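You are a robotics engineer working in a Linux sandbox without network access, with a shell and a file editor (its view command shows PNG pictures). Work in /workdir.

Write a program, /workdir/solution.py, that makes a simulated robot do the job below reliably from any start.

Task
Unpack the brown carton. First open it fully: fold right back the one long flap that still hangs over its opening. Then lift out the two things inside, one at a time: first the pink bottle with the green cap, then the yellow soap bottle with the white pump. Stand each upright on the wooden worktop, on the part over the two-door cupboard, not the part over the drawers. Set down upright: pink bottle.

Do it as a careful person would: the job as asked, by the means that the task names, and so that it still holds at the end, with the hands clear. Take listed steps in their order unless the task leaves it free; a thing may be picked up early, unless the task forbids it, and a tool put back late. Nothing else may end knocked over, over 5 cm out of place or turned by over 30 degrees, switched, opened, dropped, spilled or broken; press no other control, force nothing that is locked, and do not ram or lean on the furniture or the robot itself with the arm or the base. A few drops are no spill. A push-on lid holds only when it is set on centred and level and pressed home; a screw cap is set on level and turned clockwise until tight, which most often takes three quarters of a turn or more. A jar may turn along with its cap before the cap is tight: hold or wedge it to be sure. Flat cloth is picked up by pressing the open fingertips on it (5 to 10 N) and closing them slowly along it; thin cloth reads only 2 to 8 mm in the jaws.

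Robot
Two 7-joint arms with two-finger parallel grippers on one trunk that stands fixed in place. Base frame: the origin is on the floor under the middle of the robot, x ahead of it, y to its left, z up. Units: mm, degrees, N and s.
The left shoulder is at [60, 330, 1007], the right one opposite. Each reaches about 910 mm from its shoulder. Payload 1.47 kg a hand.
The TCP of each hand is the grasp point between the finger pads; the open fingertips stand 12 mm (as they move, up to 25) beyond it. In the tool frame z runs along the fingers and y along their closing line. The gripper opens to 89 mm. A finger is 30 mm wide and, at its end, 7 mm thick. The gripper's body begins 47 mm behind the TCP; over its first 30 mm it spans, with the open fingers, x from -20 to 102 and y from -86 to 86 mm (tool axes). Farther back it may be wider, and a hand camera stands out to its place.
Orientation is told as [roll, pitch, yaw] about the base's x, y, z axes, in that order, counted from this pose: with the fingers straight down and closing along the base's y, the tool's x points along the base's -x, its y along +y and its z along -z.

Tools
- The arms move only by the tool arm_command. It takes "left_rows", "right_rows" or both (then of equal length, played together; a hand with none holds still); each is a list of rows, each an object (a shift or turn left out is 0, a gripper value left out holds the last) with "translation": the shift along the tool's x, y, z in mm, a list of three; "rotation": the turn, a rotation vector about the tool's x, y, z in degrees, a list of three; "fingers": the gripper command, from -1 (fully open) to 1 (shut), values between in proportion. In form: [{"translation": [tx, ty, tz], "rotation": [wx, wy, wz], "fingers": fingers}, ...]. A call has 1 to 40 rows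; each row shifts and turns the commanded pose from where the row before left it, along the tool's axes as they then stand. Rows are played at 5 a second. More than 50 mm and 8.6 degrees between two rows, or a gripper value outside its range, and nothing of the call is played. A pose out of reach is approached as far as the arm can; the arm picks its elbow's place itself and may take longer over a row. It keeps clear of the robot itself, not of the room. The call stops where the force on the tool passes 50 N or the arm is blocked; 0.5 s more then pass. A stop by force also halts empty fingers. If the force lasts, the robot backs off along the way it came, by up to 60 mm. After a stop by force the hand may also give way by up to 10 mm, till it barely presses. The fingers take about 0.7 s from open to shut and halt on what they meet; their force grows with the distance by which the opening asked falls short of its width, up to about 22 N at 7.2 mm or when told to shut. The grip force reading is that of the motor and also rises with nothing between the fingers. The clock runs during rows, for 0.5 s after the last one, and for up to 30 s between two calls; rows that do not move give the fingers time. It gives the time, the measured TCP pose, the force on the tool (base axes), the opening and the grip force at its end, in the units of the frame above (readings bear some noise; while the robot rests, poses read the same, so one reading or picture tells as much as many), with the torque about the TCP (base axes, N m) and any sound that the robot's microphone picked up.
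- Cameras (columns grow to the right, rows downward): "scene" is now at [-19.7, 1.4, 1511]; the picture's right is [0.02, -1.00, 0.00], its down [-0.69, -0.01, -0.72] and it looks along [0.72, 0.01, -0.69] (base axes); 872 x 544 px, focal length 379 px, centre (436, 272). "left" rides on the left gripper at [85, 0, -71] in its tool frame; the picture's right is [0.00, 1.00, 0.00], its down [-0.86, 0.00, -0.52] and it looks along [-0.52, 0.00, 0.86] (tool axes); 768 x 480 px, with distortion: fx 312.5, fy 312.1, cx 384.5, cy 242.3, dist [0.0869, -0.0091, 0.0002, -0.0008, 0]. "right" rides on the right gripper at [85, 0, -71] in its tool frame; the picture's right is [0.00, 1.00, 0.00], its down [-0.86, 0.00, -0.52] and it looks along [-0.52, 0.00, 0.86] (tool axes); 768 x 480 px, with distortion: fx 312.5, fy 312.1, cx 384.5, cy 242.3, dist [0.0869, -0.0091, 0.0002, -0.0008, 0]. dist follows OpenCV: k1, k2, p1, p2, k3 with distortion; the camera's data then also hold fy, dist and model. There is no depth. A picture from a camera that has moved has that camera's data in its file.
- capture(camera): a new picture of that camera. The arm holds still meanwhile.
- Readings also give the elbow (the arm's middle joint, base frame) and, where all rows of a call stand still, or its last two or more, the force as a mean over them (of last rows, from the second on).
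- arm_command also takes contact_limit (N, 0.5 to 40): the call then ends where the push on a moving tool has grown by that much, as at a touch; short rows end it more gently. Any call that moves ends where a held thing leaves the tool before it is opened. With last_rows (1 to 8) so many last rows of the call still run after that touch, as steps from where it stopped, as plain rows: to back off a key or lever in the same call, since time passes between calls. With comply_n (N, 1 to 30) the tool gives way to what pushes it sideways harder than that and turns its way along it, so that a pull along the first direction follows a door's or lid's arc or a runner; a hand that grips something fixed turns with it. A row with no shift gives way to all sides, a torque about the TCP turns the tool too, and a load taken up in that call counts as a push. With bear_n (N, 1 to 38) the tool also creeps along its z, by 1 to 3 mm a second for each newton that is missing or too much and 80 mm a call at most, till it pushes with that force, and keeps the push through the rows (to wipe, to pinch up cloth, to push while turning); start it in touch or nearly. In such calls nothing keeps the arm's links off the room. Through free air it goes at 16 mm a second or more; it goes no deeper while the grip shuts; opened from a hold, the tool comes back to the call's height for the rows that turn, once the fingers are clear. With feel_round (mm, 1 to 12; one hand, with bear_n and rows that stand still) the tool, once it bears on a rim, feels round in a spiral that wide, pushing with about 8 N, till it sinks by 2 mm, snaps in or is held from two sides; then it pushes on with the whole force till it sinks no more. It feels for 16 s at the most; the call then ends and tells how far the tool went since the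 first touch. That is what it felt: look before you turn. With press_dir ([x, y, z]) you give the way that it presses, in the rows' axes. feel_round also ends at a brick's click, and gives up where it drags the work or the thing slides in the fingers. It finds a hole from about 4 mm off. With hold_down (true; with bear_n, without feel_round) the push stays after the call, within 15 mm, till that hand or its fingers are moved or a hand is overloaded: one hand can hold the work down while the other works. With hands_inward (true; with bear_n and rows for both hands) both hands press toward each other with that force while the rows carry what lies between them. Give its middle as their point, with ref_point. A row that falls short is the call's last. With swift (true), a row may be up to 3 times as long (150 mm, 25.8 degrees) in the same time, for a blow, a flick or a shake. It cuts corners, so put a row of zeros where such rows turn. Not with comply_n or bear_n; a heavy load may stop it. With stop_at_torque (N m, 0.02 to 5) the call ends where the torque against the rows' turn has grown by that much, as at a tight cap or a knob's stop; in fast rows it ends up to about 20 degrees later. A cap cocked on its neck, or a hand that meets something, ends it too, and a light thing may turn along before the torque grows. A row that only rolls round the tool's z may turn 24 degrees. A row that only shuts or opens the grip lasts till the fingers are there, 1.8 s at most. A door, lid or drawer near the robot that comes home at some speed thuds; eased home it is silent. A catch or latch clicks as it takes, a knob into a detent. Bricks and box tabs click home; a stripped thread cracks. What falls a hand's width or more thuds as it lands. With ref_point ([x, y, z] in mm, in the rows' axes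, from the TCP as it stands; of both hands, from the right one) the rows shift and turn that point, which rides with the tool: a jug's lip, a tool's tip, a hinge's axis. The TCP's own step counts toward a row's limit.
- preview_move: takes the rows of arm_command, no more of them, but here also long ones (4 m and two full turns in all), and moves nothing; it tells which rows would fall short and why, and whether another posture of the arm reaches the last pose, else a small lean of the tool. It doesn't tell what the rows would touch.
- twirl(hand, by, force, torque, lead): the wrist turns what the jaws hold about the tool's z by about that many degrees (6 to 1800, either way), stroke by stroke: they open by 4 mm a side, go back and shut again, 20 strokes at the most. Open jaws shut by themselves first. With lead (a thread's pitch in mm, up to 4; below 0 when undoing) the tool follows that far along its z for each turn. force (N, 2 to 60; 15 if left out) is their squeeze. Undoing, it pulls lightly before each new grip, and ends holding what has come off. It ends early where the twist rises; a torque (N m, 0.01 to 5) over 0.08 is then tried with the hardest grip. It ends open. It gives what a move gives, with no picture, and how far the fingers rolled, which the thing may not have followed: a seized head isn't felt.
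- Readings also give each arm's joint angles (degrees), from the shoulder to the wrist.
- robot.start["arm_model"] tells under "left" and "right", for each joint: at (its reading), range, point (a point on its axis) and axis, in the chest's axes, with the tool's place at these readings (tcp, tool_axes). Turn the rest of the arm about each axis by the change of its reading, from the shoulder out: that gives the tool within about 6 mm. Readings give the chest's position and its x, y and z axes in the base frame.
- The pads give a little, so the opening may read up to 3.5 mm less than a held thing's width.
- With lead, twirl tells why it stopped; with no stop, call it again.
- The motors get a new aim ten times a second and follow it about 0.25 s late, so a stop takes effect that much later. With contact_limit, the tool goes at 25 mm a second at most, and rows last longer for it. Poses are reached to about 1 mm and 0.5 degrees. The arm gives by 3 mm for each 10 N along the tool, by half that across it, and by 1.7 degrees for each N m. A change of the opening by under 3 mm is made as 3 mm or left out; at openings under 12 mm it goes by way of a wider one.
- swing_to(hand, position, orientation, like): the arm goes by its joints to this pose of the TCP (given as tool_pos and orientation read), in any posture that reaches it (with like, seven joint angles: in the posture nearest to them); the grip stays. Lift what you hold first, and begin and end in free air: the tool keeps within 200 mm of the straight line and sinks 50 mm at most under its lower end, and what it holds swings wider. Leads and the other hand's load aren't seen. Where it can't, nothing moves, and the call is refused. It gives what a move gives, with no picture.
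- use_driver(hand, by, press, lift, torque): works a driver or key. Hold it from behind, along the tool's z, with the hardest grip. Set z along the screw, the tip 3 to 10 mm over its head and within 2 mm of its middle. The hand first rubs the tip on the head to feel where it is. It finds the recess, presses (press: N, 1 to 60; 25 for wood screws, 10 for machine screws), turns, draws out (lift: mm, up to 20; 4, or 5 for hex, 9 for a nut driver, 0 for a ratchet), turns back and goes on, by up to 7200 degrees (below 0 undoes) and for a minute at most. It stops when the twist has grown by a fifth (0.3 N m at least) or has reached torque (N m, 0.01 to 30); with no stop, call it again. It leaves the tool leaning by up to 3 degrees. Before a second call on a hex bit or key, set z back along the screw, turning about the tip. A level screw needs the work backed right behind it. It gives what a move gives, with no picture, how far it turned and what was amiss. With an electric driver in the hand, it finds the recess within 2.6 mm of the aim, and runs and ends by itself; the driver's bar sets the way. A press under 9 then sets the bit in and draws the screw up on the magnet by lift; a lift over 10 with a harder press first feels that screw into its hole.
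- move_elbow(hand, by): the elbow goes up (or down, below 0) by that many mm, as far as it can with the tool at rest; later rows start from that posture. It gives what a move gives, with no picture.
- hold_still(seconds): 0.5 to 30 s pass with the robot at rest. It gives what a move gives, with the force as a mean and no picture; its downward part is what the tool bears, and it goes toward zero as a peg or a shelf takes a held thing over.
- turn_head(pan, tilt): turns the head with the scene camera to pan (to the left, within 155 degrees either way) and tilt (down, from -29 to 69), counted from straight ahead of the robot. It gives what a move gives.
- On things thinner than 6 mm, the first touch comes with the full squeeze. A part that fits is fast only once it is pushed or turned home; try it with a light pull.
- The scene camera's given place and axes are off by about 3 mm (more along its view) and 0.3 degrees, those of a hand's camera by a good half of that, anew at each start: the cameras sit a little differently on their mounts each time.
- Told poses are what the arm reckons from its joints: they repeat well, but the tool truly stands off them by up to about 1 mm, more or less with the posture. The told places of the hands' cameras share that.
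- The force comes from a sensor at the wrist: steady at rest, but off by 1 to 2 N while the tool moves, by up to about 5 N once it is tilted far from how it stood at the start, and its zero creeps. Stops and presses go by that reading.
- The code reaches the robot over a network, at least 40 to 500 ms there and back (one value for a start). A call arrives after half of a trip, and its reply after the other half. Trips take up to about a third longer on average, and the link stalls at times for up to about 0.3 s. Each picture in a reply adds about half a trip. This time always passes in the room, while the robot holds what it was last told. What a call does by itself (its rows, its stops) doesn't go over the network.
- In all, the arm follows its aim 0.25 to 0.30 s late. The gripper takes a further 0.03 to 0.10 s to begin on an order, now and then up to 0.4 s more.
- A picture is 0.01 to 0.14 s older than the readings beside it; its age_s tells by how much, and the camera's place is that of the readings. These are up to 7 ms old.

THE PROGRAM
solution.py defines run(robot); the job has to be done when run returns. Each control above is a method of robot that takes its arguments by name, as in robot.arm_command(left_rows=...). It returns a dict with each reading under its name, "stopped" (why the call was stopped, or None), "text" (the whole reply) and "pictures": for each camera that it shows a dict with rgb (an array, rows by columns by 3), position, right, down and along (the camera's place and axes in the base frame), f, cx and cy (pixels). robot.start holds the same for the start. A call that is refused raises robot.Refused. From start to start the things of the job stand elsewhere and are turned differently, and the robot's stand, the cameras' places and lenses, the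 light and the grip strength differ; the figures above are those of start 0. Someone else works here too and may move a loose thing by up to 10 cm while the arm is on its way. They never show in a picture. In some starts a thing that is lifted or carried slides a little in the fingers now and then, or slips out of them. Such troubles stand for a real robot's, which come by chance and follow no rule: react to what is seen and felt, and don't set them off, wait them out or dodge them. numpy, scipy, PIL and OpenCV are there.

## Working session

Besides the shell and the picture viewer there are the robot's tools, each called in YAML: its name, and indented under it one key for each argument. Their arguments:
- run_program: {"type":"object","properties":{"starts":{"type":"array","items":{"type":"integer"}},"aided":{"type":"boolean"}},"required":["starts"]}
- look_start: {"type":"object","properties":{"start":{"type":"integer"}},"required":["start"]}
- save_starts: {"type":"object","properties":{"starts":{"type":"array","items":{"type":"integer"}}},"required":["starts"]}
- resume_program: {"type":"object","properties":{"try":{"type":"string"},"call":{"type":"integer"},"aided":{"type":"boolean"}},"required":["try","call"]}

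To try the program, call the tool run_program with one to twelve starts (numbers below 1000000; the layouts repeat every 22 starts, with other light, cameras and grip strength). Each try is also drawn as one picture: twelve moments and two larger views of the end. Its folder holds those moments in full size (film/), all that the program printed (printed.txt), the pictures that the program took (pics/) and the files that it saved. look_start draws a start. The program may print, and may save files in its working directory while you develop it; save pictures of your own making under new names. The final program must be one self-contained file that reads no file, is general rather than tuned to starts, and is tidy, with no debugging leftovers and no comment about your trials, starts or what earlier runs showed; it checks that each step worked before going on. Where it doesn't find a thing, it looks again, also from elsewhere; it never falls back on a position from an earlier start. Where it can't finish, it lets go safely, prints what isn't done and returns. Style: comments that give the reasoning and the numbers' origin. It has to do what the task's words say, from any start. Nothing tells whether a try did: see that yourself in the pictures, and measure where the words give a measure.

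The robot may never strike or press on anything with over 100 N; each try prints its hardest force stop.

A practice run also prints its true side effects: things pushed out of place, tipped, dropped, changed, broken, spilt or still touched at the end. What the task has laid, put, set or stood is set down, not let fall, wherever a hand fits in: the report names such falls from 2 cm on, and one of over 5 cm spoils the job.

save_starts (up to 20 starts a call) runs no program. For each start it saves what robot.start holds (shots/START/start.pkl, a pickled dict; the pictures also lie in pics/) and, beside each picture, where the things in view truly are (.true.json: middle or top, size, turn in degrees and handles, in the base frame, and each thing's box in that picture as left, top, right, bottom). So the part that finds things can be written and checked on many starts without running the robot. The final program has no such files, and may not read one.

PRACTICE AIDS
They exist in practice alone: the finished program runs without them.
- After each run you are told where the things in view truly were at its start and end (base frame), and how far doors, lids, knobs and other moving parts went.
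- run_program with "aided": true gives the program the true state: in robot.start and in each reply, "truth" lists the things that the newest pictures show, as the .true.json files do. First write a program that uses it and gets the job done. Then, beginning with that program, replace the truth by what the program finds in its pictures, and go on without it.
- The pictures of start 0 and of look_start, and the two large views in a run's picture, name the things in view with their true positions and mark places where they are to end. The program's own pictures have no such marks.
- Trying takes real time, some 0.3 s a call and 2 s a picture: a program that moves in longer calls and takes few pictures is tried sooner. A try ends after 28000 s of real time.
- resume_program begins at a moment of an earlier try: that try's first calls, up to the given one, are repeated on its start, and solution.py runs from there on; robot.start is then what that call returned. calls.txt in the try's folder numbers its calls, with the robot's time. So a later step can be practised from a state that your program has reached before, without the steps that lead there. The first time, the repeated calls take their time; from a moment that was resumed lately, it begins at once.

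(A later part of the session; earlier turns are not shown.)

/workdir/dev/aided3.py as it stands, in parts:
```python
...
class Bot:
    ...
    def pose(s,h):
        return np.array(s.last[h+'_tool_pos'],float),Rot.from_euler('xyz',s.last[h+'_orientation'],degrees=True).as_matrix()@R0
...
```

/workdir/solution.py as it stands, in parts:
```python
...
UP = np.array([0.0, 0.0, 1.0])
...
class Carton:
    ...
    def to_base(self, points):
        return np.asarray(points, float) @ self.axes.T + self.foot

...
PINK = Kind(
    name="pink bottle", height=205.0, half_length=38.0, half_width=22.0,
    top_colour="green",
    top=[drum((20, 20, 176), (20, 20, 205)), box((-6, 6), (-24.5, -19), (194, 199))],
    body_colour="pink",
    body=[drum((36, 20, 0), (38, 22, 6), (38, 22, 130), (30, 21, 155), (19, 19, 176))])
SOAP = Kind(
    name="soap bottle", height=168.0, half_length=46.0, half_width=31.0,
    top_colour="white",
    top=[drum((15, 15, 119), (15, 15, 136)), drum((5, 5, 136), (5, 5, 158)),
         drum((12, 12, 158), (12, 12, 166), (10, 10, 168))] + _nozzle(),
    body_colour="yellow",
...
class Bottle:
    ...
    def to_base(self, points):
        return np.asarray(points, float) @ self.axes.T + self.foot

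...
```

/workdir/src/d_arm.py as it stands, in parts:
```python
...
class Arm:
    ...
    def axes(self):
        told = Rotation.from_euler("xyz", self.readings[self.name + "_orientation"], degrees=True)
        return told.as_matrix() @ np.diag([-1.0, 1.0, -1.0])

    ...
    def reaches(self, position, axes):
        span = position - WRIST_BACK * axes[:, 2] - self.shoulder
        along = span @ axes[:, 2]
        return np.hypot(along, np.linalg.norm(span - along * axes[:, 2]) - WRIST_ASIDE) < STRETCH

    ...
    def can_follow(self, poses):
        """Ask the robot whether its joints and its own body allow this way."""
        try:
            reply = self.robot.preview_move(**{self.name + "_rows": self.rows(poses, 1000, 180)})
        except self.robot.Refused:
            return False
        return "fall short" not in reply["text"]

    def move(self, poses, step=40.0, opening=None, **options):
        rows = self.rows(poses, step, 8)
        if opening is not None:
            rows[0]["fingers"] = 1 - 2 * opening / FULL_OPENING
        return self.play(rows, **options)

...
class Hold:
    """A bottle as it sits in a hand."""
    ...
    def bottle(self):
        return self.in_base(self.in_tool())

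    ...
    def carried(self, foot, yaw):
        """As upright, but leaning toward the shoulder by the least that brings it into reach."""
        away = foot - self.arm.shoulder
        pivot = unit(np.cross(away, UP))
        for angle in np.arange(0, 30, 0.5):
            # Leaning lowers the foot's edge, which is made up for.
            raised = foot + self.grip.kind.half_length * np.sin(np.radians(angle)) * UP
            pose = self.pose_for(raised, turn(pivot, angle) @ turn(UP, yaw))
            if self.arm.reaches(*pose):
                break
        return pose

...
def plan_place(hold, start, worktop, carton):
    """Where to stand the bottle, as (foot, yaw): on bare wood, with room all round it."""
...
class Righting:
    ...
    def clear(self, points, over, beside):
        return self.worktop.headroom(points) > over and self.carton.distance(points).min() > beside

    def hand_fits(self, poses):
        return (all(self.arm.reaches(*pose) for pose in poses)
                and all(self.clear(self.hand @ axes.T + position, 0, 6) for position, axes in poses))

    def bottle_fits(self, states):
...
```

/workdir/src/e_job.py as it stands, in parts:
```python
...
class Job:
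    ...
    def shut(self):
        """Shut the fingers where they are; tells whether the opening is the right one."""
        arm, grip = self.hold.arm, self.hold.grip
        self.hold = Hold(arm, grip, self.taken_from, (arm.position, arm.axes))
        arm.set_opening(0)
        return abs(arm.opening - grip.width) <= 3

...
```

```bash
cd /workdir && cat src/e_job.py
```

```text
# ---------------------------------------------------------------------------------------------
# The job
# ---------------------------------------------------------------------------------------------

HEAD_TILT = 42.0            # shows the worktop, the fronts under it and a lifted bottle
FOLDED_BACK = 155.0         # the flap's stop is at 170, and its angle is measured to about 8
SAFE_SLIDE = 10.0           # a third of the cap's length, and thrice the error of its measure
# A held bottle can slide by 51 mm at the most. From this height it's felt down, and if it falls
# from there, its top lands well under the closing fingertips.
LOW = 65.0
ATTEMPTS = 5


class Job:
    def __init__(self, robot):
        self.robot, self.readings = robot, dict(robot.start)
        self.arms = {name: Arm(robot, self.readings, name) for name in SIDE}
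        # At the start the hand cameras see much of the worktop, which gives their colour casts.
        self.casts = {name: View(robot.start["pictures"][name]).cast for name in SIDE}
        self.head_error = np.zeros(3)
        self.carton = Carton(0, 0, USUAL_WORKTOP, 0, 35)
        self.worktop = None
        self.hold = None            # while the fingers are shut on a bottle
        self.taken_from = None      # that bottle as it stood in the carton
        self.placed = {}            # by name, the bottles that stand on the worktop
        self.to_do = ["open the carton"] + [f"stand the {k.name} on the worktop" for k in (PINK, SOAP)]

    def do(self):
        for arm in self.arms.values():
            arm.travel([(arm.resting_place, arm.axes)])
            arm.rest()
        self.search_carton()
        self.open_carton()
        self.to_do.pop(0)
        for grip in (PINK_GRIP, SOAP_GRIP):
            self.unpack(grip)
            self.to_do.pop(0)
            self.check_placed()

    # ----- Looking -----

    def look(self, camera):
        view = View(self.robot.capture(camera=camera)["pictures"][camera], self.casts.get(camera))
        self.casts[camera] = view.cast
        if camera == "scene":
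            view.origin -= self.head_error
        else:
            view.hide(self.arms[camera].fingers())
        return view

    def head_views(self):
        """A picture straight ahead and, as long as more are asked for, from other directions."""
        for pan, tilt in ((0, HEAD_TILT), (20, HEAD_TILT + 8), (-20, HEAD_TILT - 8)):
            if np.abs(np.array(self.readings["head pan, tilt"]) - (pan, tilt)).max() > 1:
                self.readings.update(self.robot.turn_head(pan=pan, tilt=tilt))
            yield self.look("scene")

    def search_carton(self):
        """Find the carton roughly: with the head, or failing that with a hand from above."""
        for view in self.head_views():
            if self.see_carton(view):
                return
        for arm in self.arms.values():
            arm.travel([(arm.shoulder + (420, -200 * SIDE[arm.name], 300), tool_axes(0, 60))])
            view = self.look(arm.name)
            arm.rest()
            if self.see_carton(view):
                return
        raise GiveUp("the carton can't be found")

    def see_carton(self, view, free_height=False):
        """Bring the carton's place up to date from this picture; tells whether it shows in it."""
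        steps = dict(x=6, y=6, yaw=2, **(dict(z=5) if free_height else {}))
        carton = fit_carton([view], self.carton, steps)
        if carton_quality(view, carton) < GOOD_CARTON:
            carton = find_carton(view, self.carton)
            if carton is None:
                return False
        self.carton = carton
        return True

    def measure_carton(self, arm):
        """Look down on the carton until it is seen where it was expected; gives the picture."""
        for _ in range(ATTEMPTS):
            expected = self.carton
            arm.travel([(expected.to_base([-50, -10, 360]), tool_axes(expected.yaw + 20, 55))],
                       opening=FULL_OPENING)
            view = self.look(arm.name)
            if not self.see_carton(view, free_height=True):
                arm.rest()
                self.search_carton()
            elif np.linalg.norm(self.carton.foot - expected.foot) < 30:
                return view
        raise GiveUp("the carton can't be measured")

    def align_head(self, view):
        """The hand camera is near and the head far, so what they differ by is the head's error."""
        error = fit_carton([view], self.carton, dict(x=5, y=5)).foot - self.carton.foot
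        if np.linalg.norm(error) < 20:
            self.head_error += error
            view.origin -= error

    def survey(self):
        """Map the worktop and check on the carton, with both arms at rest."""
        for view in self.head_views():
            if not self.see_carton(view):
                continue
            edge = front_edge(view, self.carton.z)
            span = edge and cupboard_span(view, self.carton.z, edge)
            if span:
                self.worktop = Worktop(self.carton.z, edge, span)
            if self.worktop:
                self.worktop.update(view, self.carton.solids())
                return view
        raise GiveUp("the carton or the cupboard can't be made out")

    # ----- The flap -----

    def open_carton(self):
        arm = self.arms["right"]
        for _ in range(ATTEMPTS):
            self.measure_carton(arm)
            if not self.push_flap(arm):
                continue
            self.carton = replace(self.carton, flap=Carton.OPEN)
            from_above = self.measure_carton(arm)
            arm.rest()
            from_head = next(self.head_views())
            self.align_head(from_head)
            self.carton = fit_flap([from_above, from_head], self.carton)
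            if self.carton.flap > FOLDED_BACK:
                self.carton = replace(self.carton, flap=Carton.OPEN)
                return
        raise GiveUp("the flap won't fold back")

    def push_flap(self, arm):
        """Sweep the flap over with the shut fingertips; False if the carton has moved meanwhile.

        The fingers come from behind it, between the two bottles, and follow its arc, so that they
        don't rub on it and drag the light carton along.
        """
        carton = self.carton
        axes = tool_axes(carton.yaw + 20, 55)
        corners = box((-15, 15), (-7, 7), [24]) @ axes.T
        hinge, out = carton.to_base([carton.HALF_X, -8, carton.RIM + 2]), carton.axes[:, 0]

        def against(angle, radius=52):
            """The pose with a fingertip's corner on the inner face, two thirds of the way up."""
            a = np.radians(angle)
            along, normal = np.sin(a) * UP - np.cos(a) * out, np.cos(a) * UP + np.sin(a) * out
            return hinge + radius * along - 1.5 * normal - corners[np.argmax(corners @ normal)], axes

        first = max(carton.flap - 15, 20)
        start = against(first, 60)[0]
        arm.travel([(start - 30 * out - 70 * axes[:, 2], axes)], opening=0)
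        if (not self.see_carton(self.look(arm.name))
                or np.linalg.norm(self.carton.foot - carton.foot) > 8):
            return False
        sweep = [against(angle) for angle in np.arange(first + 10, 161, 10)]
        if not (arm.move([(start - 20 * out + 10 * UP, axes), (start, axes)], step=15)
                or sweep and arm.move(sweep, step=12)):
            # The carton slides at 3 N, so the flap's stop is felt for with less.
            arm.move([against(carton.OPEN + 6)], step=1.5, contact_limit=2)
        arm.travel([(arm.position + 40 * UP - 10 * out, axes)])
        return True

    # ----- The bottles -----

    def unpack(self, grip):
        arm = self.arms[grip.hand]
        self.survey()
        for attempt in range(ATTEMPTS):
            found = self.reach_for(arm, grip)
            if found is None:
                continue
            bottle, pose = found
            foot, yaw = plan_place(Hold(arm, grip, bottle, pose), bottle.foot, self.worktop, self.carton)
            if not (self.take(arm, grip, bottle, pose) and self.lift(attempt == ATTEMPTS - 1)):
                self.release()
                continue
            try:
                return self.deliver(foot, yaw)
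            except Fell as trouble:
                print(f"Looking for it, as {trouble}.")
                self.release(WIDER)
                # If it isn't on the worktop, it may have dropped back into the carton.
                if self.stand_up(grip, foot):
                    return
        raise GiveUp(f"the {grip.kind.name} can't be got out of the carton")

    def look_inside(self, arm, grip):
        """Find a bottle in the carton from above, trying several sides; gives (bottle, picture)."""
        for aside, back in ((0, 50), (-25, 90), (25, 20)):
            carton = self.carton
            axes = tool_axes(carton.yaw + grip.headings[0] + aside, 50)
            position = carton.to_base([0, 50 * SIDE[arm.name], 0]) - back * axes[:, 2]
            position[2] = carton.z + 330
            arm.travel([(position, axes)], opening=grip.opening)
            view = self.look(arm.name)
            if not self.see_carton(view):
                arm.rest()
                self.survey()
                continue
            bottle = find_bottle(view, grip.kind, self.carton)
            if bottle is not None:
                return bottle, view
        raise GiveUp(f"the {grip.kind.name} isn't seen standing in the carton")

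    def reach_for(self, arm, grip):
        """Bring the hand up to the bottle; gives (bottle, grasp), or None if it has moved."""
        bottle, from_above = self.look_inside(arm, grip)
        position, axes = plan_grasp(arm, grip, bottle, self.carton)
        arm.travel([(position - STAND_OFF * axes[:, 2], axes)])
        close_up = self.look(arm.name)
        seen, quality = fit_top([close_up], bottle)
        if quality < GOOD_TOP or np.linalg.norm(seen.foot - bottle.foot) > 7:
            arm.back_off(40)
            return None
        bottle, _ = fit_top([from_above, close_up], seen)
        return bottle, (bottle.to_base(grip.height * UP) - axes @ grip.pinch, axes)

    def take(self, arm, grip, bottle, pose):
        """Go in by feel and shut the fingers; tells whether they hold the part that was meant."""
        self.hold, self.taken_from = Hold(arm, grip, bottle, pose), bottle
        arm.move([pose], step=10, contact_limit=3)
        if np.linalg.norm(arm.position - pose[0]) > 6:
            return False
        if not self.shut():
            return False
        if not grip.deeper:
            return True
        # That has centred the bottle, so the pads can go on with 2 mm to spare on each side. They
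        # end just over the shoulder, whose taper would squeeze the bottle out.
        arm.set_opening(grip.width + 4)
        arm.move([(arm.position - grip.deeper * UP, arm.axes)], step=1.2, contact_limit=2)
        arm.move([(arm.position + 2 * UP, arm.axes)])
        return self.shut()

    def shut(self):
        """Shut the fingers where they are; tells whether the opening is the right one."""
        arm, grip = self.hold.arm, self.hold.grip
        self.hold = Hold(arm, grip, self.taken_from, (arm.position, arm.axes))
        arm.set_opening(0)
        return abs(arm.opening - grip.width) <= 3

    def sunk(self):
        """How far the held bottle has slid down, as the hand itself can tell."""
        hold = self.hold
        if hold.grip.kind is PINK:
            view = self.look(hold.arm.name)
            return fit_sunk(view, hold.in_base(hold.as_taken)) - hold.sunk_at_first
        # The white pump doesn't stand out from the room, but its head is 6 mm thinner than the
        # collar: the jaws close by that much once the collar has left them, 20 mm down or more.
        return 27.0 if hold.arm.opening < hold.grip.width - 3 else 0.0

    @property
    def carrying_height(self):
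        """Of the foot: over the flaps' tips by more than one slide."""
        return self.carton.z + Carton.TOP + 25

    def lift(self, last_try):
        """Raise the bottle straight out of the carton; tells whether it's out and still held.

        The hold is checked once it bears the weight. A bottle that has slid hangs from the pads'
        ends, so it's stood back for a new hold, unless it's by then as near to the worktop.
        """
        hold, stood = self.hold, self.taken_from
        hold.sunk_at_first = self.sunk()
        first = [hold.carried(stood.foot + h * UP, stood.yaw) for h in (7, 15, 35, LOW)]
        second = hold.way(stood.foot + LOW * UP, np.append(stood.foot[:2], self.carrying_height),
                          (stood.yaw, stood.yaw))
        for leg in (first, second):
            stopped = hold.arm.move(leg, step=50)
            if not hold.firm:
                print(f"The {stood.kind.name} slipped out of the fingers; taking it again.")
                return False
            hold.slide = self.sunk()
            if stopped or leg is first and hold.slide > SAFE_SLIDE and not last_try:
                print(f"The {stood.kind.name} isn't held well; standing it back for a new hold.")
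                self.put_back()
                return False
        return True

    def see_hold(self):
        """Measure how the bottle hangs in the fingers."""
        hold, view = self.hold, self.look("scene")
        view.hide(hold.arm.fingers(), margin=1)
        as_taken = hold.in_base(hold.as_taken)
        slide, swing, quality = fit_held(view, as_taken, hold.grip.height, hold.arm.axes[:, 1])
        # From its wide side the label breaks up the outline, and a swing looks like a slide.
        edge_on = abs(wrap(2 * (as_taken.yaw - bearing(as_taken.foot - view.origin)))) < 2 * 25
        if not edge_on or quality < GOOD_BODY:
            slide, swing = self.sunk(), hold.swing
        # Less than 7 mm and 4.5 degrees is within the error of these measures.
        hold.slide = slide if slide > 7 else 0.0
        hold.swing = swing if abs(swing) > 4.5 else 0.0

    def check_hold(self):
        if not self.hold.firm:
            raise Fell(f"the {self.hold.grip.kind.name} slipped out of the fingers")

    def carry(self, poses):
        stopped = self.hold.arm.move(poses, step=50)
        self.check_hold()
        if stopped:
            raise GiveUp(f"the {self.hold.grip.kind.name} met something on its way: {stopped}")

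    def carry_to(self, foot, yaw):
        """Take the bottle across at carrying height and down till it's low over that place."""
        hold, now = self.hold, self.hold.bottle
        low = foot + LOW * UP
        if np.linalg.norm((now.foot - foot)[:2]) > 25:
            start, end = (np.append(p[:2], self.carrying_height) for p in (now.foot, foot))
            # Each corner is given twice, so that the arm doesn't cut it.
            self.carry(hold.way(now.foot, start, (now.yaw, now.yaw))
                       + hold.way(start, end, (now.yaw, yaw)) + [hold.carried(end, yaw)]
                       + hold.way(end, low, (yaw, yaw)))
        elif now.foot[2] > low[2]:
            self.carry(hold.way(np.append(foot[:2], now.foot[2]), low, (yaw, yaw)))

    def deliver(self, foot, yaw):
        hold, arm = self.hold, self.hold.arm
        # Someone may have put a thing on the place since it was chosen.
        view = self.look("scene")
        view.hide(arm.solids() + hold.bottle.body + self.carton.solids(), margin=6)
        self.worktop.update(view, self.carton.solids())
        for _ in range(ATTEMPTS):
            if self.worktop.room(self.carton)[self.worktop.cells(foot)] > hold.grip.kind.half_width:
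                if self.set_down(foot, yaw):
                    break
                self.worktop.block(foot)
            foot, yaw = plan_place(hold, hold.bottle.foot, self.worktop, self.carton)
        else:
            raise GiveUp(f"no place on the worktop takes the {hold.grip.kind.name}")
        self.release(WIDER)
        arm.rest()
        self.placed[hold.grip.kind.name] = Bottle(hold.grip.kind, foot, turn(UP, yaw))

    def set_down(self, foot, yaw):
        """Stand the bottle there by feel; False if it comes down on something in the way."""
        hold = self.hold
        self.carry_to(foot, yaw)
        for _ in range(4):
            self.see_hold()
            gap = hold.bottle.foot[2] - foot[2]
            if hold.bottle.tilt > 3 and gap > 15:
                self.carry([hold.carried(foot + gap * UP, yaw)])
            if self.feel_down(lambda height: hold.carried(foot + height * UP, yaw), gap):
                if hold.bottle.foot[2] - foot[2] < 10:
                    return True
        return False

    def feel_down(self, pose_at, gap):
        """Lower the held bottle through a gap and up to 12 mm more; tells whether it touched."""
        # The arm stops 0.25 s late, so the last millimetres go at 6 mm a second.
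        heights = [*np.arange(gap - 3, 10, -3.0), *np.arange(min(gap, 10), min(gap, 0) - 12, -1.2)]
        touched = self.hold.arm.move([pose_at(height) for height in heights], contact_limit=2.5)
        self.check_hold()
        return bool(touched)

    def put_back(self):
        """Stand the bottle where it was taken from, and let go."""
        with suppress(Fell):        # it's then looked for like any other time
            self.set_down(self.taken_from.foot, self.taken_from.yaw)
        self.release()

    def release(self, wider=0):
        if self.hold is not None:
            hold, self.hold = self.hold, None
            hold.arm.set_opening(hold.grip.opening + wider)
            hold.arm.back_off(CLEAR_OF)

    # ----- A fallen bottle -----

    def stand_up(self, grip, near):
        """Get a bottle that fell near there to stand; False if it isn't on the worktop."""
        arm, kind = self.arms[grip.hand], grip.kind
        arm.rest()
        from_head = next(self.head_views())
        for _ in range(ATTEMPTS):
            self.see_carton(from_head)
            found = self.search_worktop(arm, kind, near)
            if found is None:
                return False
            lie, state = found
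            if lie.slope < 90:
                state = self.handle(arm, grip, lie, state, from_head)
            arm.rest()
            bottle, from_head = lie.bottle(state), next(self.head_views())
            if lie.slope == 90 or state[4] == 90 and stands(from_head, bottle):
                if self.worktop.setback[self.worktop.cells(bottle.foot)] < kind.half_width:
                    raise GiveUp(f"the {kind.name} has landed beside the cupboard's worktop")
                self.placed[kind.name] = bottle
                return True
            near = bottle.to_base(kind.height / 2 * UP)
        raise GiveUp(f"the {kind.name} won't be stood up")

    def handle(self, arm, grip, lie, state, from_head):
        """Raise a lying bottle, or slide it to where that can be done; gives the state aimed at."""
        bottle = lie.bottle(state)
        from_head.hide(bottle.body + bottle.top, margin=5)
        self.worktop.update(from_head, self.carton.solids() + bottle.body + bottle.top)
        righting = Righting(arm, grip, lie, self.worktop, self.carton)
        handling = righting.plan(state)
        if handling.goal[4] == 90:
            self.raise_bottle(righting, bottle, handling)
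        else:
            self.slide_bottle(arm, handling)
        return handling.goal

    def search_worktop(self, arm, kind, near):
        """Look down there, then on all sides of it; gives (lie, state) or None."""
        for shift in ((0, 0), (0, 130), (-130, 0), (0, -130), (130, 60)):
            target = near[:2] + shift * np.array([1, SIDE[arm.name]])
            # Only a bottle near the picture's middle is measured well enough to be taken.
            for _ in range(2):
                axes = tool_axes(bearing(target - arm.shoulder[:2]), 45)
                arm.move([(np.append(target - 70 * axes[:2, 2], self.carton.z + 310), axes)],
                         opening=FULL_OPENING)
                view = self.look(arm.name)
                view.hide(self.carton.solids())
                found = find_fallen(view, kind, self.carton.z)
                if found is None:
                    break
                middle = found[0].bottle(found[1]).to_base(0.4 * kind.height * UP)
                if not self.worktop.bears(middle):
                    break
                if np.linalg.norm(middle[:2] - target) < 140:
                    return found
                target = middle[:2]
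        return None

    def slide_bottle(self, arm, handling):
        """Press the shut fingertips on the lying bottle and draw it along the worktop."""
        position, axes = handling.contact
        arm.travel([handling.approach, (position - 20 * axes[:, 2] + 8 * UP, axes)], opening=0)
        if arm.move([(position + 8 * UP, axes), (position - 12 * UP, axes)], step=3, contact_limit=3):
            # With 8 N the pads hold on the bottle better than the bottle does on the wood.
            shift = handling.way[-1][0] - position
            arm.move([(arm.position + shift, axes)], step=8, bear_n=8, press_dir=(-UP @ axes).tolist())
        arm.move([(arm.position + 20 * UP, axes)] + handling.retreat[1:])

    def raise_bottle(self, righting, bottle, handling):
        """Pinch the lying bottle, swing it up on its foot and stand it down."""
        arm, way = righting.arm, handling.way
        position, axes = handling.contact
        arm.travel([handling.approach, (position - 40 * axes[:, 2], axes)],
                   opening=righting.grip.opening)
        if self.take(arm, righting.grip, bottle, handling.contact):
            # The bottle's weight and its rubbing on the wood come to less than 6 N.
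            stopped = arm.move(way, step=20, contact_limit=10)
            if stopped and self.hold.firm:
                reached = np.argmin([np.linalg.norm(pose[0] - arm.position) for pose in way])
                arm.move(way[:reached][::-1] + [handling.contact], step=20, contact_limit=10)
            elif not stopped:
                position, axes = way[-1]
                with suppress(Fell):
                    self.feel_down(lambda height: (position + (height - Righting.HOVER) * UP, axes),
                                   Righting.HOVER)
        self.release()
        arm.move([(np.append(arm.position[:2], handling.retreat[-1][0][2]), arm.axes)])

    # ----- The end -----

    def check_placed(self):
        """With the hands clear, see that what has been put down so far still stands."""
        for grip in (PINK_GRIP, SOAP_GRIP):
            bottle = self.placed.get(grip.kind.name)
            if bottle and not stands(next(self.head_views()), bottle):
                self.to_do.insert(0, f"stand the {grip.kind.name} on the worktop")
                if not self.stand_up(grip, bottle.foot):
                    raise GiveUp(f"the {grip.kind.name} isn't seen where it was put")
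                self.to_do.pop(0)

    def let_go(self):
        """After a failure: stand what is held back in the carton and take the hands away."""
        steps = [self.release] + [arm.rest for arm in self.arms.values()]
        if self.hold is not None and self.hold.firm:
            steps.insert(0, self.put_back)
        for step in steps:
            try:
                step()
            except (GiveUp, self.robot.Refused) as trouble:
                print(f"While letting go: {trouble}.")


def run(robot):
    job = Job(robot)
    try:
        job.do()
        print("Done: the carton is open and both bottles stand on the worktop over the cupboard.")
    except (GiveUp, robot.Refused) as trouble:
        job.let_go()
        print(f"Stopped, as {trouble}. Not done: {'; '.join(job.to_do)}.")
```

```bash
cd /workdir && awk 'length>100{print FILENAME":"FNR": "length": "$0}' src/*.py; python - <<'P'
import ast,re,glob
s='\n'.join(open(f).read() for f in sorted(glob.glob('/workdir/src/*.py')))
t=ast.parse(s)
names=set()
for n in ast.walk(t):
    if isinstance(n,(ast.FunctionDef,ast.ClassDef)): names.add(n.name)
    if isinstance(n,ast.Name) and isinstance(n.ctx,ast.Store): names.add(n.id)
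    if isinstance(n,ast.Attribute) and isinstance(n.ctx,ast.Store): names.add(n.attr)
    if isinstance(n,ast.arg): names.add(n.arg)
    if isinstance(n,ast.alias): names.add(n.name)
for n in sorted(names):
    c=len(re.findall(r'\b'+re.escape(n)+r'\b',s))
    if c<2: print('once',n)
P
grep -n "rest<do\|unwind\|take<unpack\|set_opening<shut\|set_opening<take" runs/027_start144/log.txt runs/027_start145/log.txt | cut -c1-200
```

```text
src/c_find.py:210: 101:     handles = np.percentile(lines[depths < 250], 30, axis=0) - np.median(lines[depths > 350], axis=0)
src/c_find.py:240: 102:         """Take in a picture from the head, with some known solids; what is hidden stays as it was."""
src/d_arm.py:67: 103:             count = int(max(np.linalg.norm(there - here) / step, np.linalg.norm(spin) / turn_step)) + 1
src/d_arm.py:296: 104:                 if self.arm.can_follow([option.approach, option.contact, *option.way, *option.retreat]):
src/d_arm.py:305: 101:                 and all(self.clear(self.hand @ axes.T + position, 0, 6) for position, axes in poses))
src/d_arm.py:309: 101:         return all(self.clear(self.lie.bottle(state).to_base(self.skin), -15, 0) for state in states)
src/e_job.py:26: 103:         self.to_do = ["open the carton"] + [f"stand the {k.name} on the worktop" for k in (PINK, SOAP)]
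src/e_job.py:151: 101:             return hinge + radius * along - 1.5 * normal - corners[np.argmax(corners @ normal)], axes
src/e_job.py:177: 105:             foot, yaw = plan_place(Hold(arm, grip, bottle, pose), bottle.foot, self.worktop, self.carton)
src/e_job.py:437: 102:         if arm.move([(position + 8 * UP, axes), (position - 12 * UP, axes)], step=3, contact_limit=3):
src/e_job.py:440: 103:             arm.move([(arm.position + shift, axes)], step=8, bear_n=8, press_dir=(-UP @ axes).tolist())
once numpy
once run
runs/027_start144/log.txt:2:unwind<rest l 16 t 6.5 [329.8, 399.5, 1249.6] [0.0, -0.2, -170.6] F [0.1, 0.1, 0.0] op 88.7 q [-10 -26  -2  94  -1 113  -4] 
runs/027_start144/log.txt:5:unwind<rest r 16 t 14.6 [330.2, -399.9, 1249.8] [-0.1, -0.1, 175.3] F [-0.2, -0.2, 0.0] op 88.7 q [  9 -27 -13  93  -6 113  -1] 
runs/027_start144/log.txt:41:take<unpack l 7 t 54.8 [720.2, -24.2, 1074.1] [0.5, 34.9, 127.7] F [-0.8, 0.4, 0.0] op 70.0 q [ 22  34   4  65  18  51 -36] 
runs/027_start144/log.txt:42:set_opening<shut l 2 t 57.1 [720.4, -24.0, 1074.0] [0.4, 34.6, 127.8] F [-0.4, -0.5, -0.1] op 40.8 q [ 22  34   4  65  18  51 -35] 
runs/027_start144/log.txt:74:set_opening<shut l 2 t 104.9 [591.9, 314.0, 905.3] [-18.4, 14.3, 136.5] F [-0.5, 0.1, -0.2] op 40.8 q [ -4   4   7 132 -14  22 -27] 
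runs/027_start144/log.txt:81:unwind<rest l 16 t 133.7 [674.7, 221.2, 1189.2] [17.1, 74.7, -173.5] F [-1.4, 0.3, -0.1] op 61.9 q [ -79   47  106  115 -116   30   81] 
runs/027_start144/log.txt:101:take<unpack r 6 t 151.2 [729.5, -131.6, 1023.1] [-0.2, 16.0, -129.6] F [-0.4, 0.2, 0.3] op 42.5 q [ 30  41 -30  58  31  75 -48] 
runs/027_start144/log.txt:102:set_opening<shut r 2 t 152.7 [729.6, -131.7, 1023.8] [0.2, 15.7, -129.5] F [-0.7, 0.2, 0.3] op 30.9 q [ 30  41 -30  58  30  75 -47] 
runs/027_start144/log.txt:103:set_opening<take r 2 t 154.1 [729.6, -131.7, 1023.9] [0.2, 15.7, -129.5] F [-0.2, 0.1, 0.2] op 34.0 q [ 30  41 -30  58  30  75 -47] 
runs/027_start144/log.txt:104:take<unpack r 11 t 156.6 [729.3, -131.9, 1017.0] [0.2, 15.6, -129.5] F [-0.8, 0.2, 0.4] op 34.3 q [ 30  40 -30  59  30  74 -48] stopped in row 8 (right hand): the force o
runs/027_start144/log.txt:105:take<unpack r 1 t 157.7 [729.6, -132.2, 1019.4] [0.2, 15.7, -129.5] F [0.0, 0.3, 0.1] op 34.0 q [ 30  40 -30  59  30  74 -48] 
runs/027_start144/log.txt:106:set_opening<shut r 2 t 159.2 [729.5, -131.9, 1019.3] [0.3, 15.7, -129.5] F [-0.6, 0.5, 0.1] op 30.9 q [ 30  40 -30  59  30  74 -48] 
runs/027_start145/log.txt:2:unwind<rest l 16 t 6.0 [329.8, 400.0, 1249.7] [0.1, 0.0, -173.9] F [-0.2, 0.0, 0.0] op 88.7 q [  0 -27  -9  94  -4 113  -3] 
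runs/027_start145/log.txt:5:unwind<rest r 16 t 13.3 [329.8, -400.9, 1249.6] [0.0, -0.2, 174.7] F [-0.1, 0.2, 0.1] op 88.7 q [  6 -27 -12  93  -6 113  -1] 
runs/027_start145/log.txt:41:take<unpack l 7 t 50.7 [720.9, 80.3, 1076.6] [0.1, 35.1, 127.3] F [-0.3, 0.0, -0.1] op 70.1 q [ 28  26 -18  77  36  54 -54] 
runs/027_start145/log.txt:42:set_opening<shut l 2 t 52.2 [721.0, 80.6, 1076.5] [0.2, 35.1, 127.4] F [0.0, 0.1, 0.0] op 40.9 q [ 28  26 -18  77  36  54 -54] 
runs/027_start145/log.txt:74:set_opening<shut l 2 t 92.8 [528.3, 360.8, 907.0] [-18.7, 14.2, 159.3] F [-0.3, -0.1, 0.2] op 40.9 q [ -4  -6   3 141 -27  27   2] 
runs/027_start145/log.txt:81:unwind<rest l 16 t 118.8 [636.5, 288.6, 1190.6] [-17.4, 74.6, 173.2] F [-0.5, 0.0, 0.2] op 62.0 q [   7  -13   -4  121 -102   14  100] 
runs/027_start145/log.txt:101:take<unpack r 6 t 134.2 [729.9, -28.9, 1024.4] [0.2, 22.3, -129.7] F [-0.3, 0.0, 0.1] op 42.5 q [ 27  41 -11  56  20  64 -36] 
runs/027_start145/log.txt:102:set_opening<shut r 2 t 135.5 [730.4, -29.4, 1026.0] [0.1, 22.4, -129.7] F [1.1, 0.0, 1.5] op 30.4 q [ 27  41 -11  56  20  65 -36] 
runs/027_start145/log.txt:103:set_opening<take r 2 t 136.6 [730.3, -29.7, 1025.1] [0.1, 22.4, -129.7] F [-0.3, -0.2, 0.1] op 34.1 q [ 27  41 -11  57  20  64 -36] 
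runs/027_start145/log.txt:104:take<unpack r 11 t 139.1 [730.4, -29.4, 1017.3] [0.1, 22.4, -129.7] F [-0.5, 0.1, 0.1] op 34.4 q [ 27  41 -10  58  20  63 -36] stopped in row 9 (right hand): the force on
runs/027_start145/log.txt:105:take<unpack r 1 t 140.0 [730.6, -29.6, 1019.9] [0.2, 22.4, -129.7] F [-0.3, -0.1, -0.1] op 34.1 q [ 27  41 -10  58  20  63 -36] 
runs/027_start145/log.txt:106:set_opening<shut r 2 t 141.3 [730.6, -29.6, 1019.7] [0.2, 22.4, -129.7] F [-0.2, -0.1, 0.0] op 30.7 q [ 27  41 -10  58  20  63 -36] 
runs/027_start145/log.txt:139:set_opening<shut r 2 t 185.0 [482.7, -258.0, 907.7] [-0.1, 20.1, -166.2] F [0.0, -0.1, 0.0] op 30.7 q [ 79 -38 -69 146 -56  41  36] 
runs/027_start145/log.txt:146:unwind<rest r 16 t 208.1 [572.3, -304.8, 1190.3] [-68.8, 44.6, 164.0] F [0.0, 0.1, 0.0] op 52.4 q [ 78 -61 -67 123   8  35 -22] 
```

```bash
cd /workdir && cp -r src dev/src_027 && python - <<'P'
def sub(f,a,b):
    s=open(f).read(); assert s.count(a)==1,(f,a,s.count(a)); open(f,'w').write(s.replace(a,b))
c,d,e='src/c_find.py','src/d_arm.py','src/e_job.py'
sub(c,"""    handles = np.percentile(lines[depths < 250], 30, axis=0) - np.median(lines[depths > 350], axis=0)
""","""    upper, lower = lines[depths < 250], lines[depths > 350]
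    handles = np.percentile(upper, 30, axis=0) - np.median(lower, axis=0)
""")
sub(c,'"""Take in a picture from the head, with some known solids; what is hidden stays as it was."""','"""Take in a picture from the head, with some known solids; what is hidden is kept."""')
sub(d,"""            count = int(max(np.linalg.norm(there - here) / step, np.linalg.norm(spin) / turn_step)) + 1
""","""            count = 1 + int(max(np.linalg.norm(there - here) / step,
                                np.linalg.norm(spin) / turn_step))
""")
sub(d,"""                if self.arm.can_follow([option.approach, option.contact, *option.way, *option.retreat]):
""","""                poses = [option.approach, option.contact, *option.way, *option.retreat]
                if self.arm.can_follow(poses):
""")
sub(d,"""        return (all(self.arm.reaches(*pose) for pose in poses)
                and all(self.clear(self.hand @ axes.T + position, 0, 6) for position, axes in poses))
""","""        hands = (self.hand @ axes.T + position for position, axes in poses)
        return (all(self.arm.reaches(*pose) for pose in poses)
                and all(self.clear(hand, 0, 6) for hand in hands))
""")
sub(d,"""        return all(self.clear(self.lie.bottle(state).to_base(self.skin), -15, 0) for state in states)
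""","""        bottles = map(self.lie.bottle, states)
        return all(self.clear(bottle.to_base(self.skin), -15, 0) for bottle in bottles)
""")
sub(d,'"""As upright, but leaning toward the shoulder by the least that brings it into reach."""','"""The pose that has the foot there, the bottle leaning only as far as the reach needs."""')
sub(e,"""        self.to_do = ["open the carton"] + [f"stand the {k.name} on the worktop" for k in (PINK, SOAP)]
""","""        self.to_do = ["open the carton"]
        self.to_do += [f"stand the {kind.name} on the worktop" for kind in (PINK, SOAP)]
""")
sub(e,"""            return hinge + radius * along - 1.5 * normal - corners[np.argmax(corners @ normal)], axes
""","""            corner = corners[np.argmax(corners @ normal)]
            return hinge + radius * along - 1.5 * normal - corner, axes
""")
sub(e,"""            foot, yaw = plan_place(Hold(arm, grip, bottle, pose), bottle.foot, self.worktop, self.carton)
""","""            planned = Hold(arm, grip, bottle, pose)
            foot, yaw = plan_place(planned, bottle.foot, self.worktop, self.carton)
""")
sub(e,"""        if arm.move([(position + 8 * UP, axes), (position - 12 * UP, axes)], step=3, contact_limit=3):
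""","""        down = [(position + height * UP, axes) for height in (8, -12)]
        if arm.move(down, step=3, contact_limit=3):
""")
sub(e,"""            arm.move([(arm.position + shift, axes)], step=8, bear_n=8, press_dir=(-UP @ axes).tolist())
""","""            arm.move([(arm.position + shift, axes)], step=8,
                     bear_n=8, press_dir=(-UP @ axes).tolist())
""")
sub(e,"""        if np.linalg.norm(arm.position - pose[0]) > 6:
            return False
        if not self.shut():
            return False
""","""        if np.linalg.norm(arm.position - pose[0]) > 6 or not self.shut():
            return False
""")
P
awk 'length>100{print FILENAME":"FNR": "length": "$0}' src/*.py; dev/build.sh; tail -12 solution.py; cat dev/brief.sh; md5sum solution.py
```

```text
1599 lines
            except (GiveUp, self.robot.Refused) as trouble:
                print(f"While letting go: {trouble}.")


def run(robot):
    job = Job(robot)
    try:
        job.do()
        print("Done: the carton is open and both bottles stand on the worktop over the cupboard.")
    except (GiveUp, robot.Refused) as trouble:
        job.let_go()
        print(f"Stopped, as {trouble}. Not done: {'; '.join(job.to_do)}.")
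#!/bin/bash
# brief.sh RUNPREFIX : one compact line per try
for d in /workdir/runs/$1_*; do echo "== $(basename $d) $(grep -v '^$' $d/printed.txt | grep -v '^Done' | cut -c1-60 | tr '\n' '|')"; grep -E 'fit_held|fit_sunk|stands False|set_down<.* t |left the tool|^lift<.* r ' $d/log.txt | sed -E 's/ +fit_held / H/; s/ +fit_sunk /s/; s/ [0-9.]+s$//; s/^([a-z_]+)<[a-z_]+ . [0-9]+ t [0-9.]+ \[[^,]*,[^,]*, ([0-9]+)[.0-9]*\].*op ([0-9.]+) .*left the tool.*/LOST:\1 z\2/; s/^set_down<[a-z_]+ . [0-9]+ t [0-9.]+ \[[^,]*,[^,]*, ([0-9.]+)\].*op ([0-9.]+) q [^]]*\] *(stopped)?.*/DOWN z\1 op\2 \3/; s/^lift<.* op ([0-9]+).*/o\1/; /^carry/d' | tr '\n' ' '; echo; done
aeab981e491e77465aaa292e3c465612  solution.py
```

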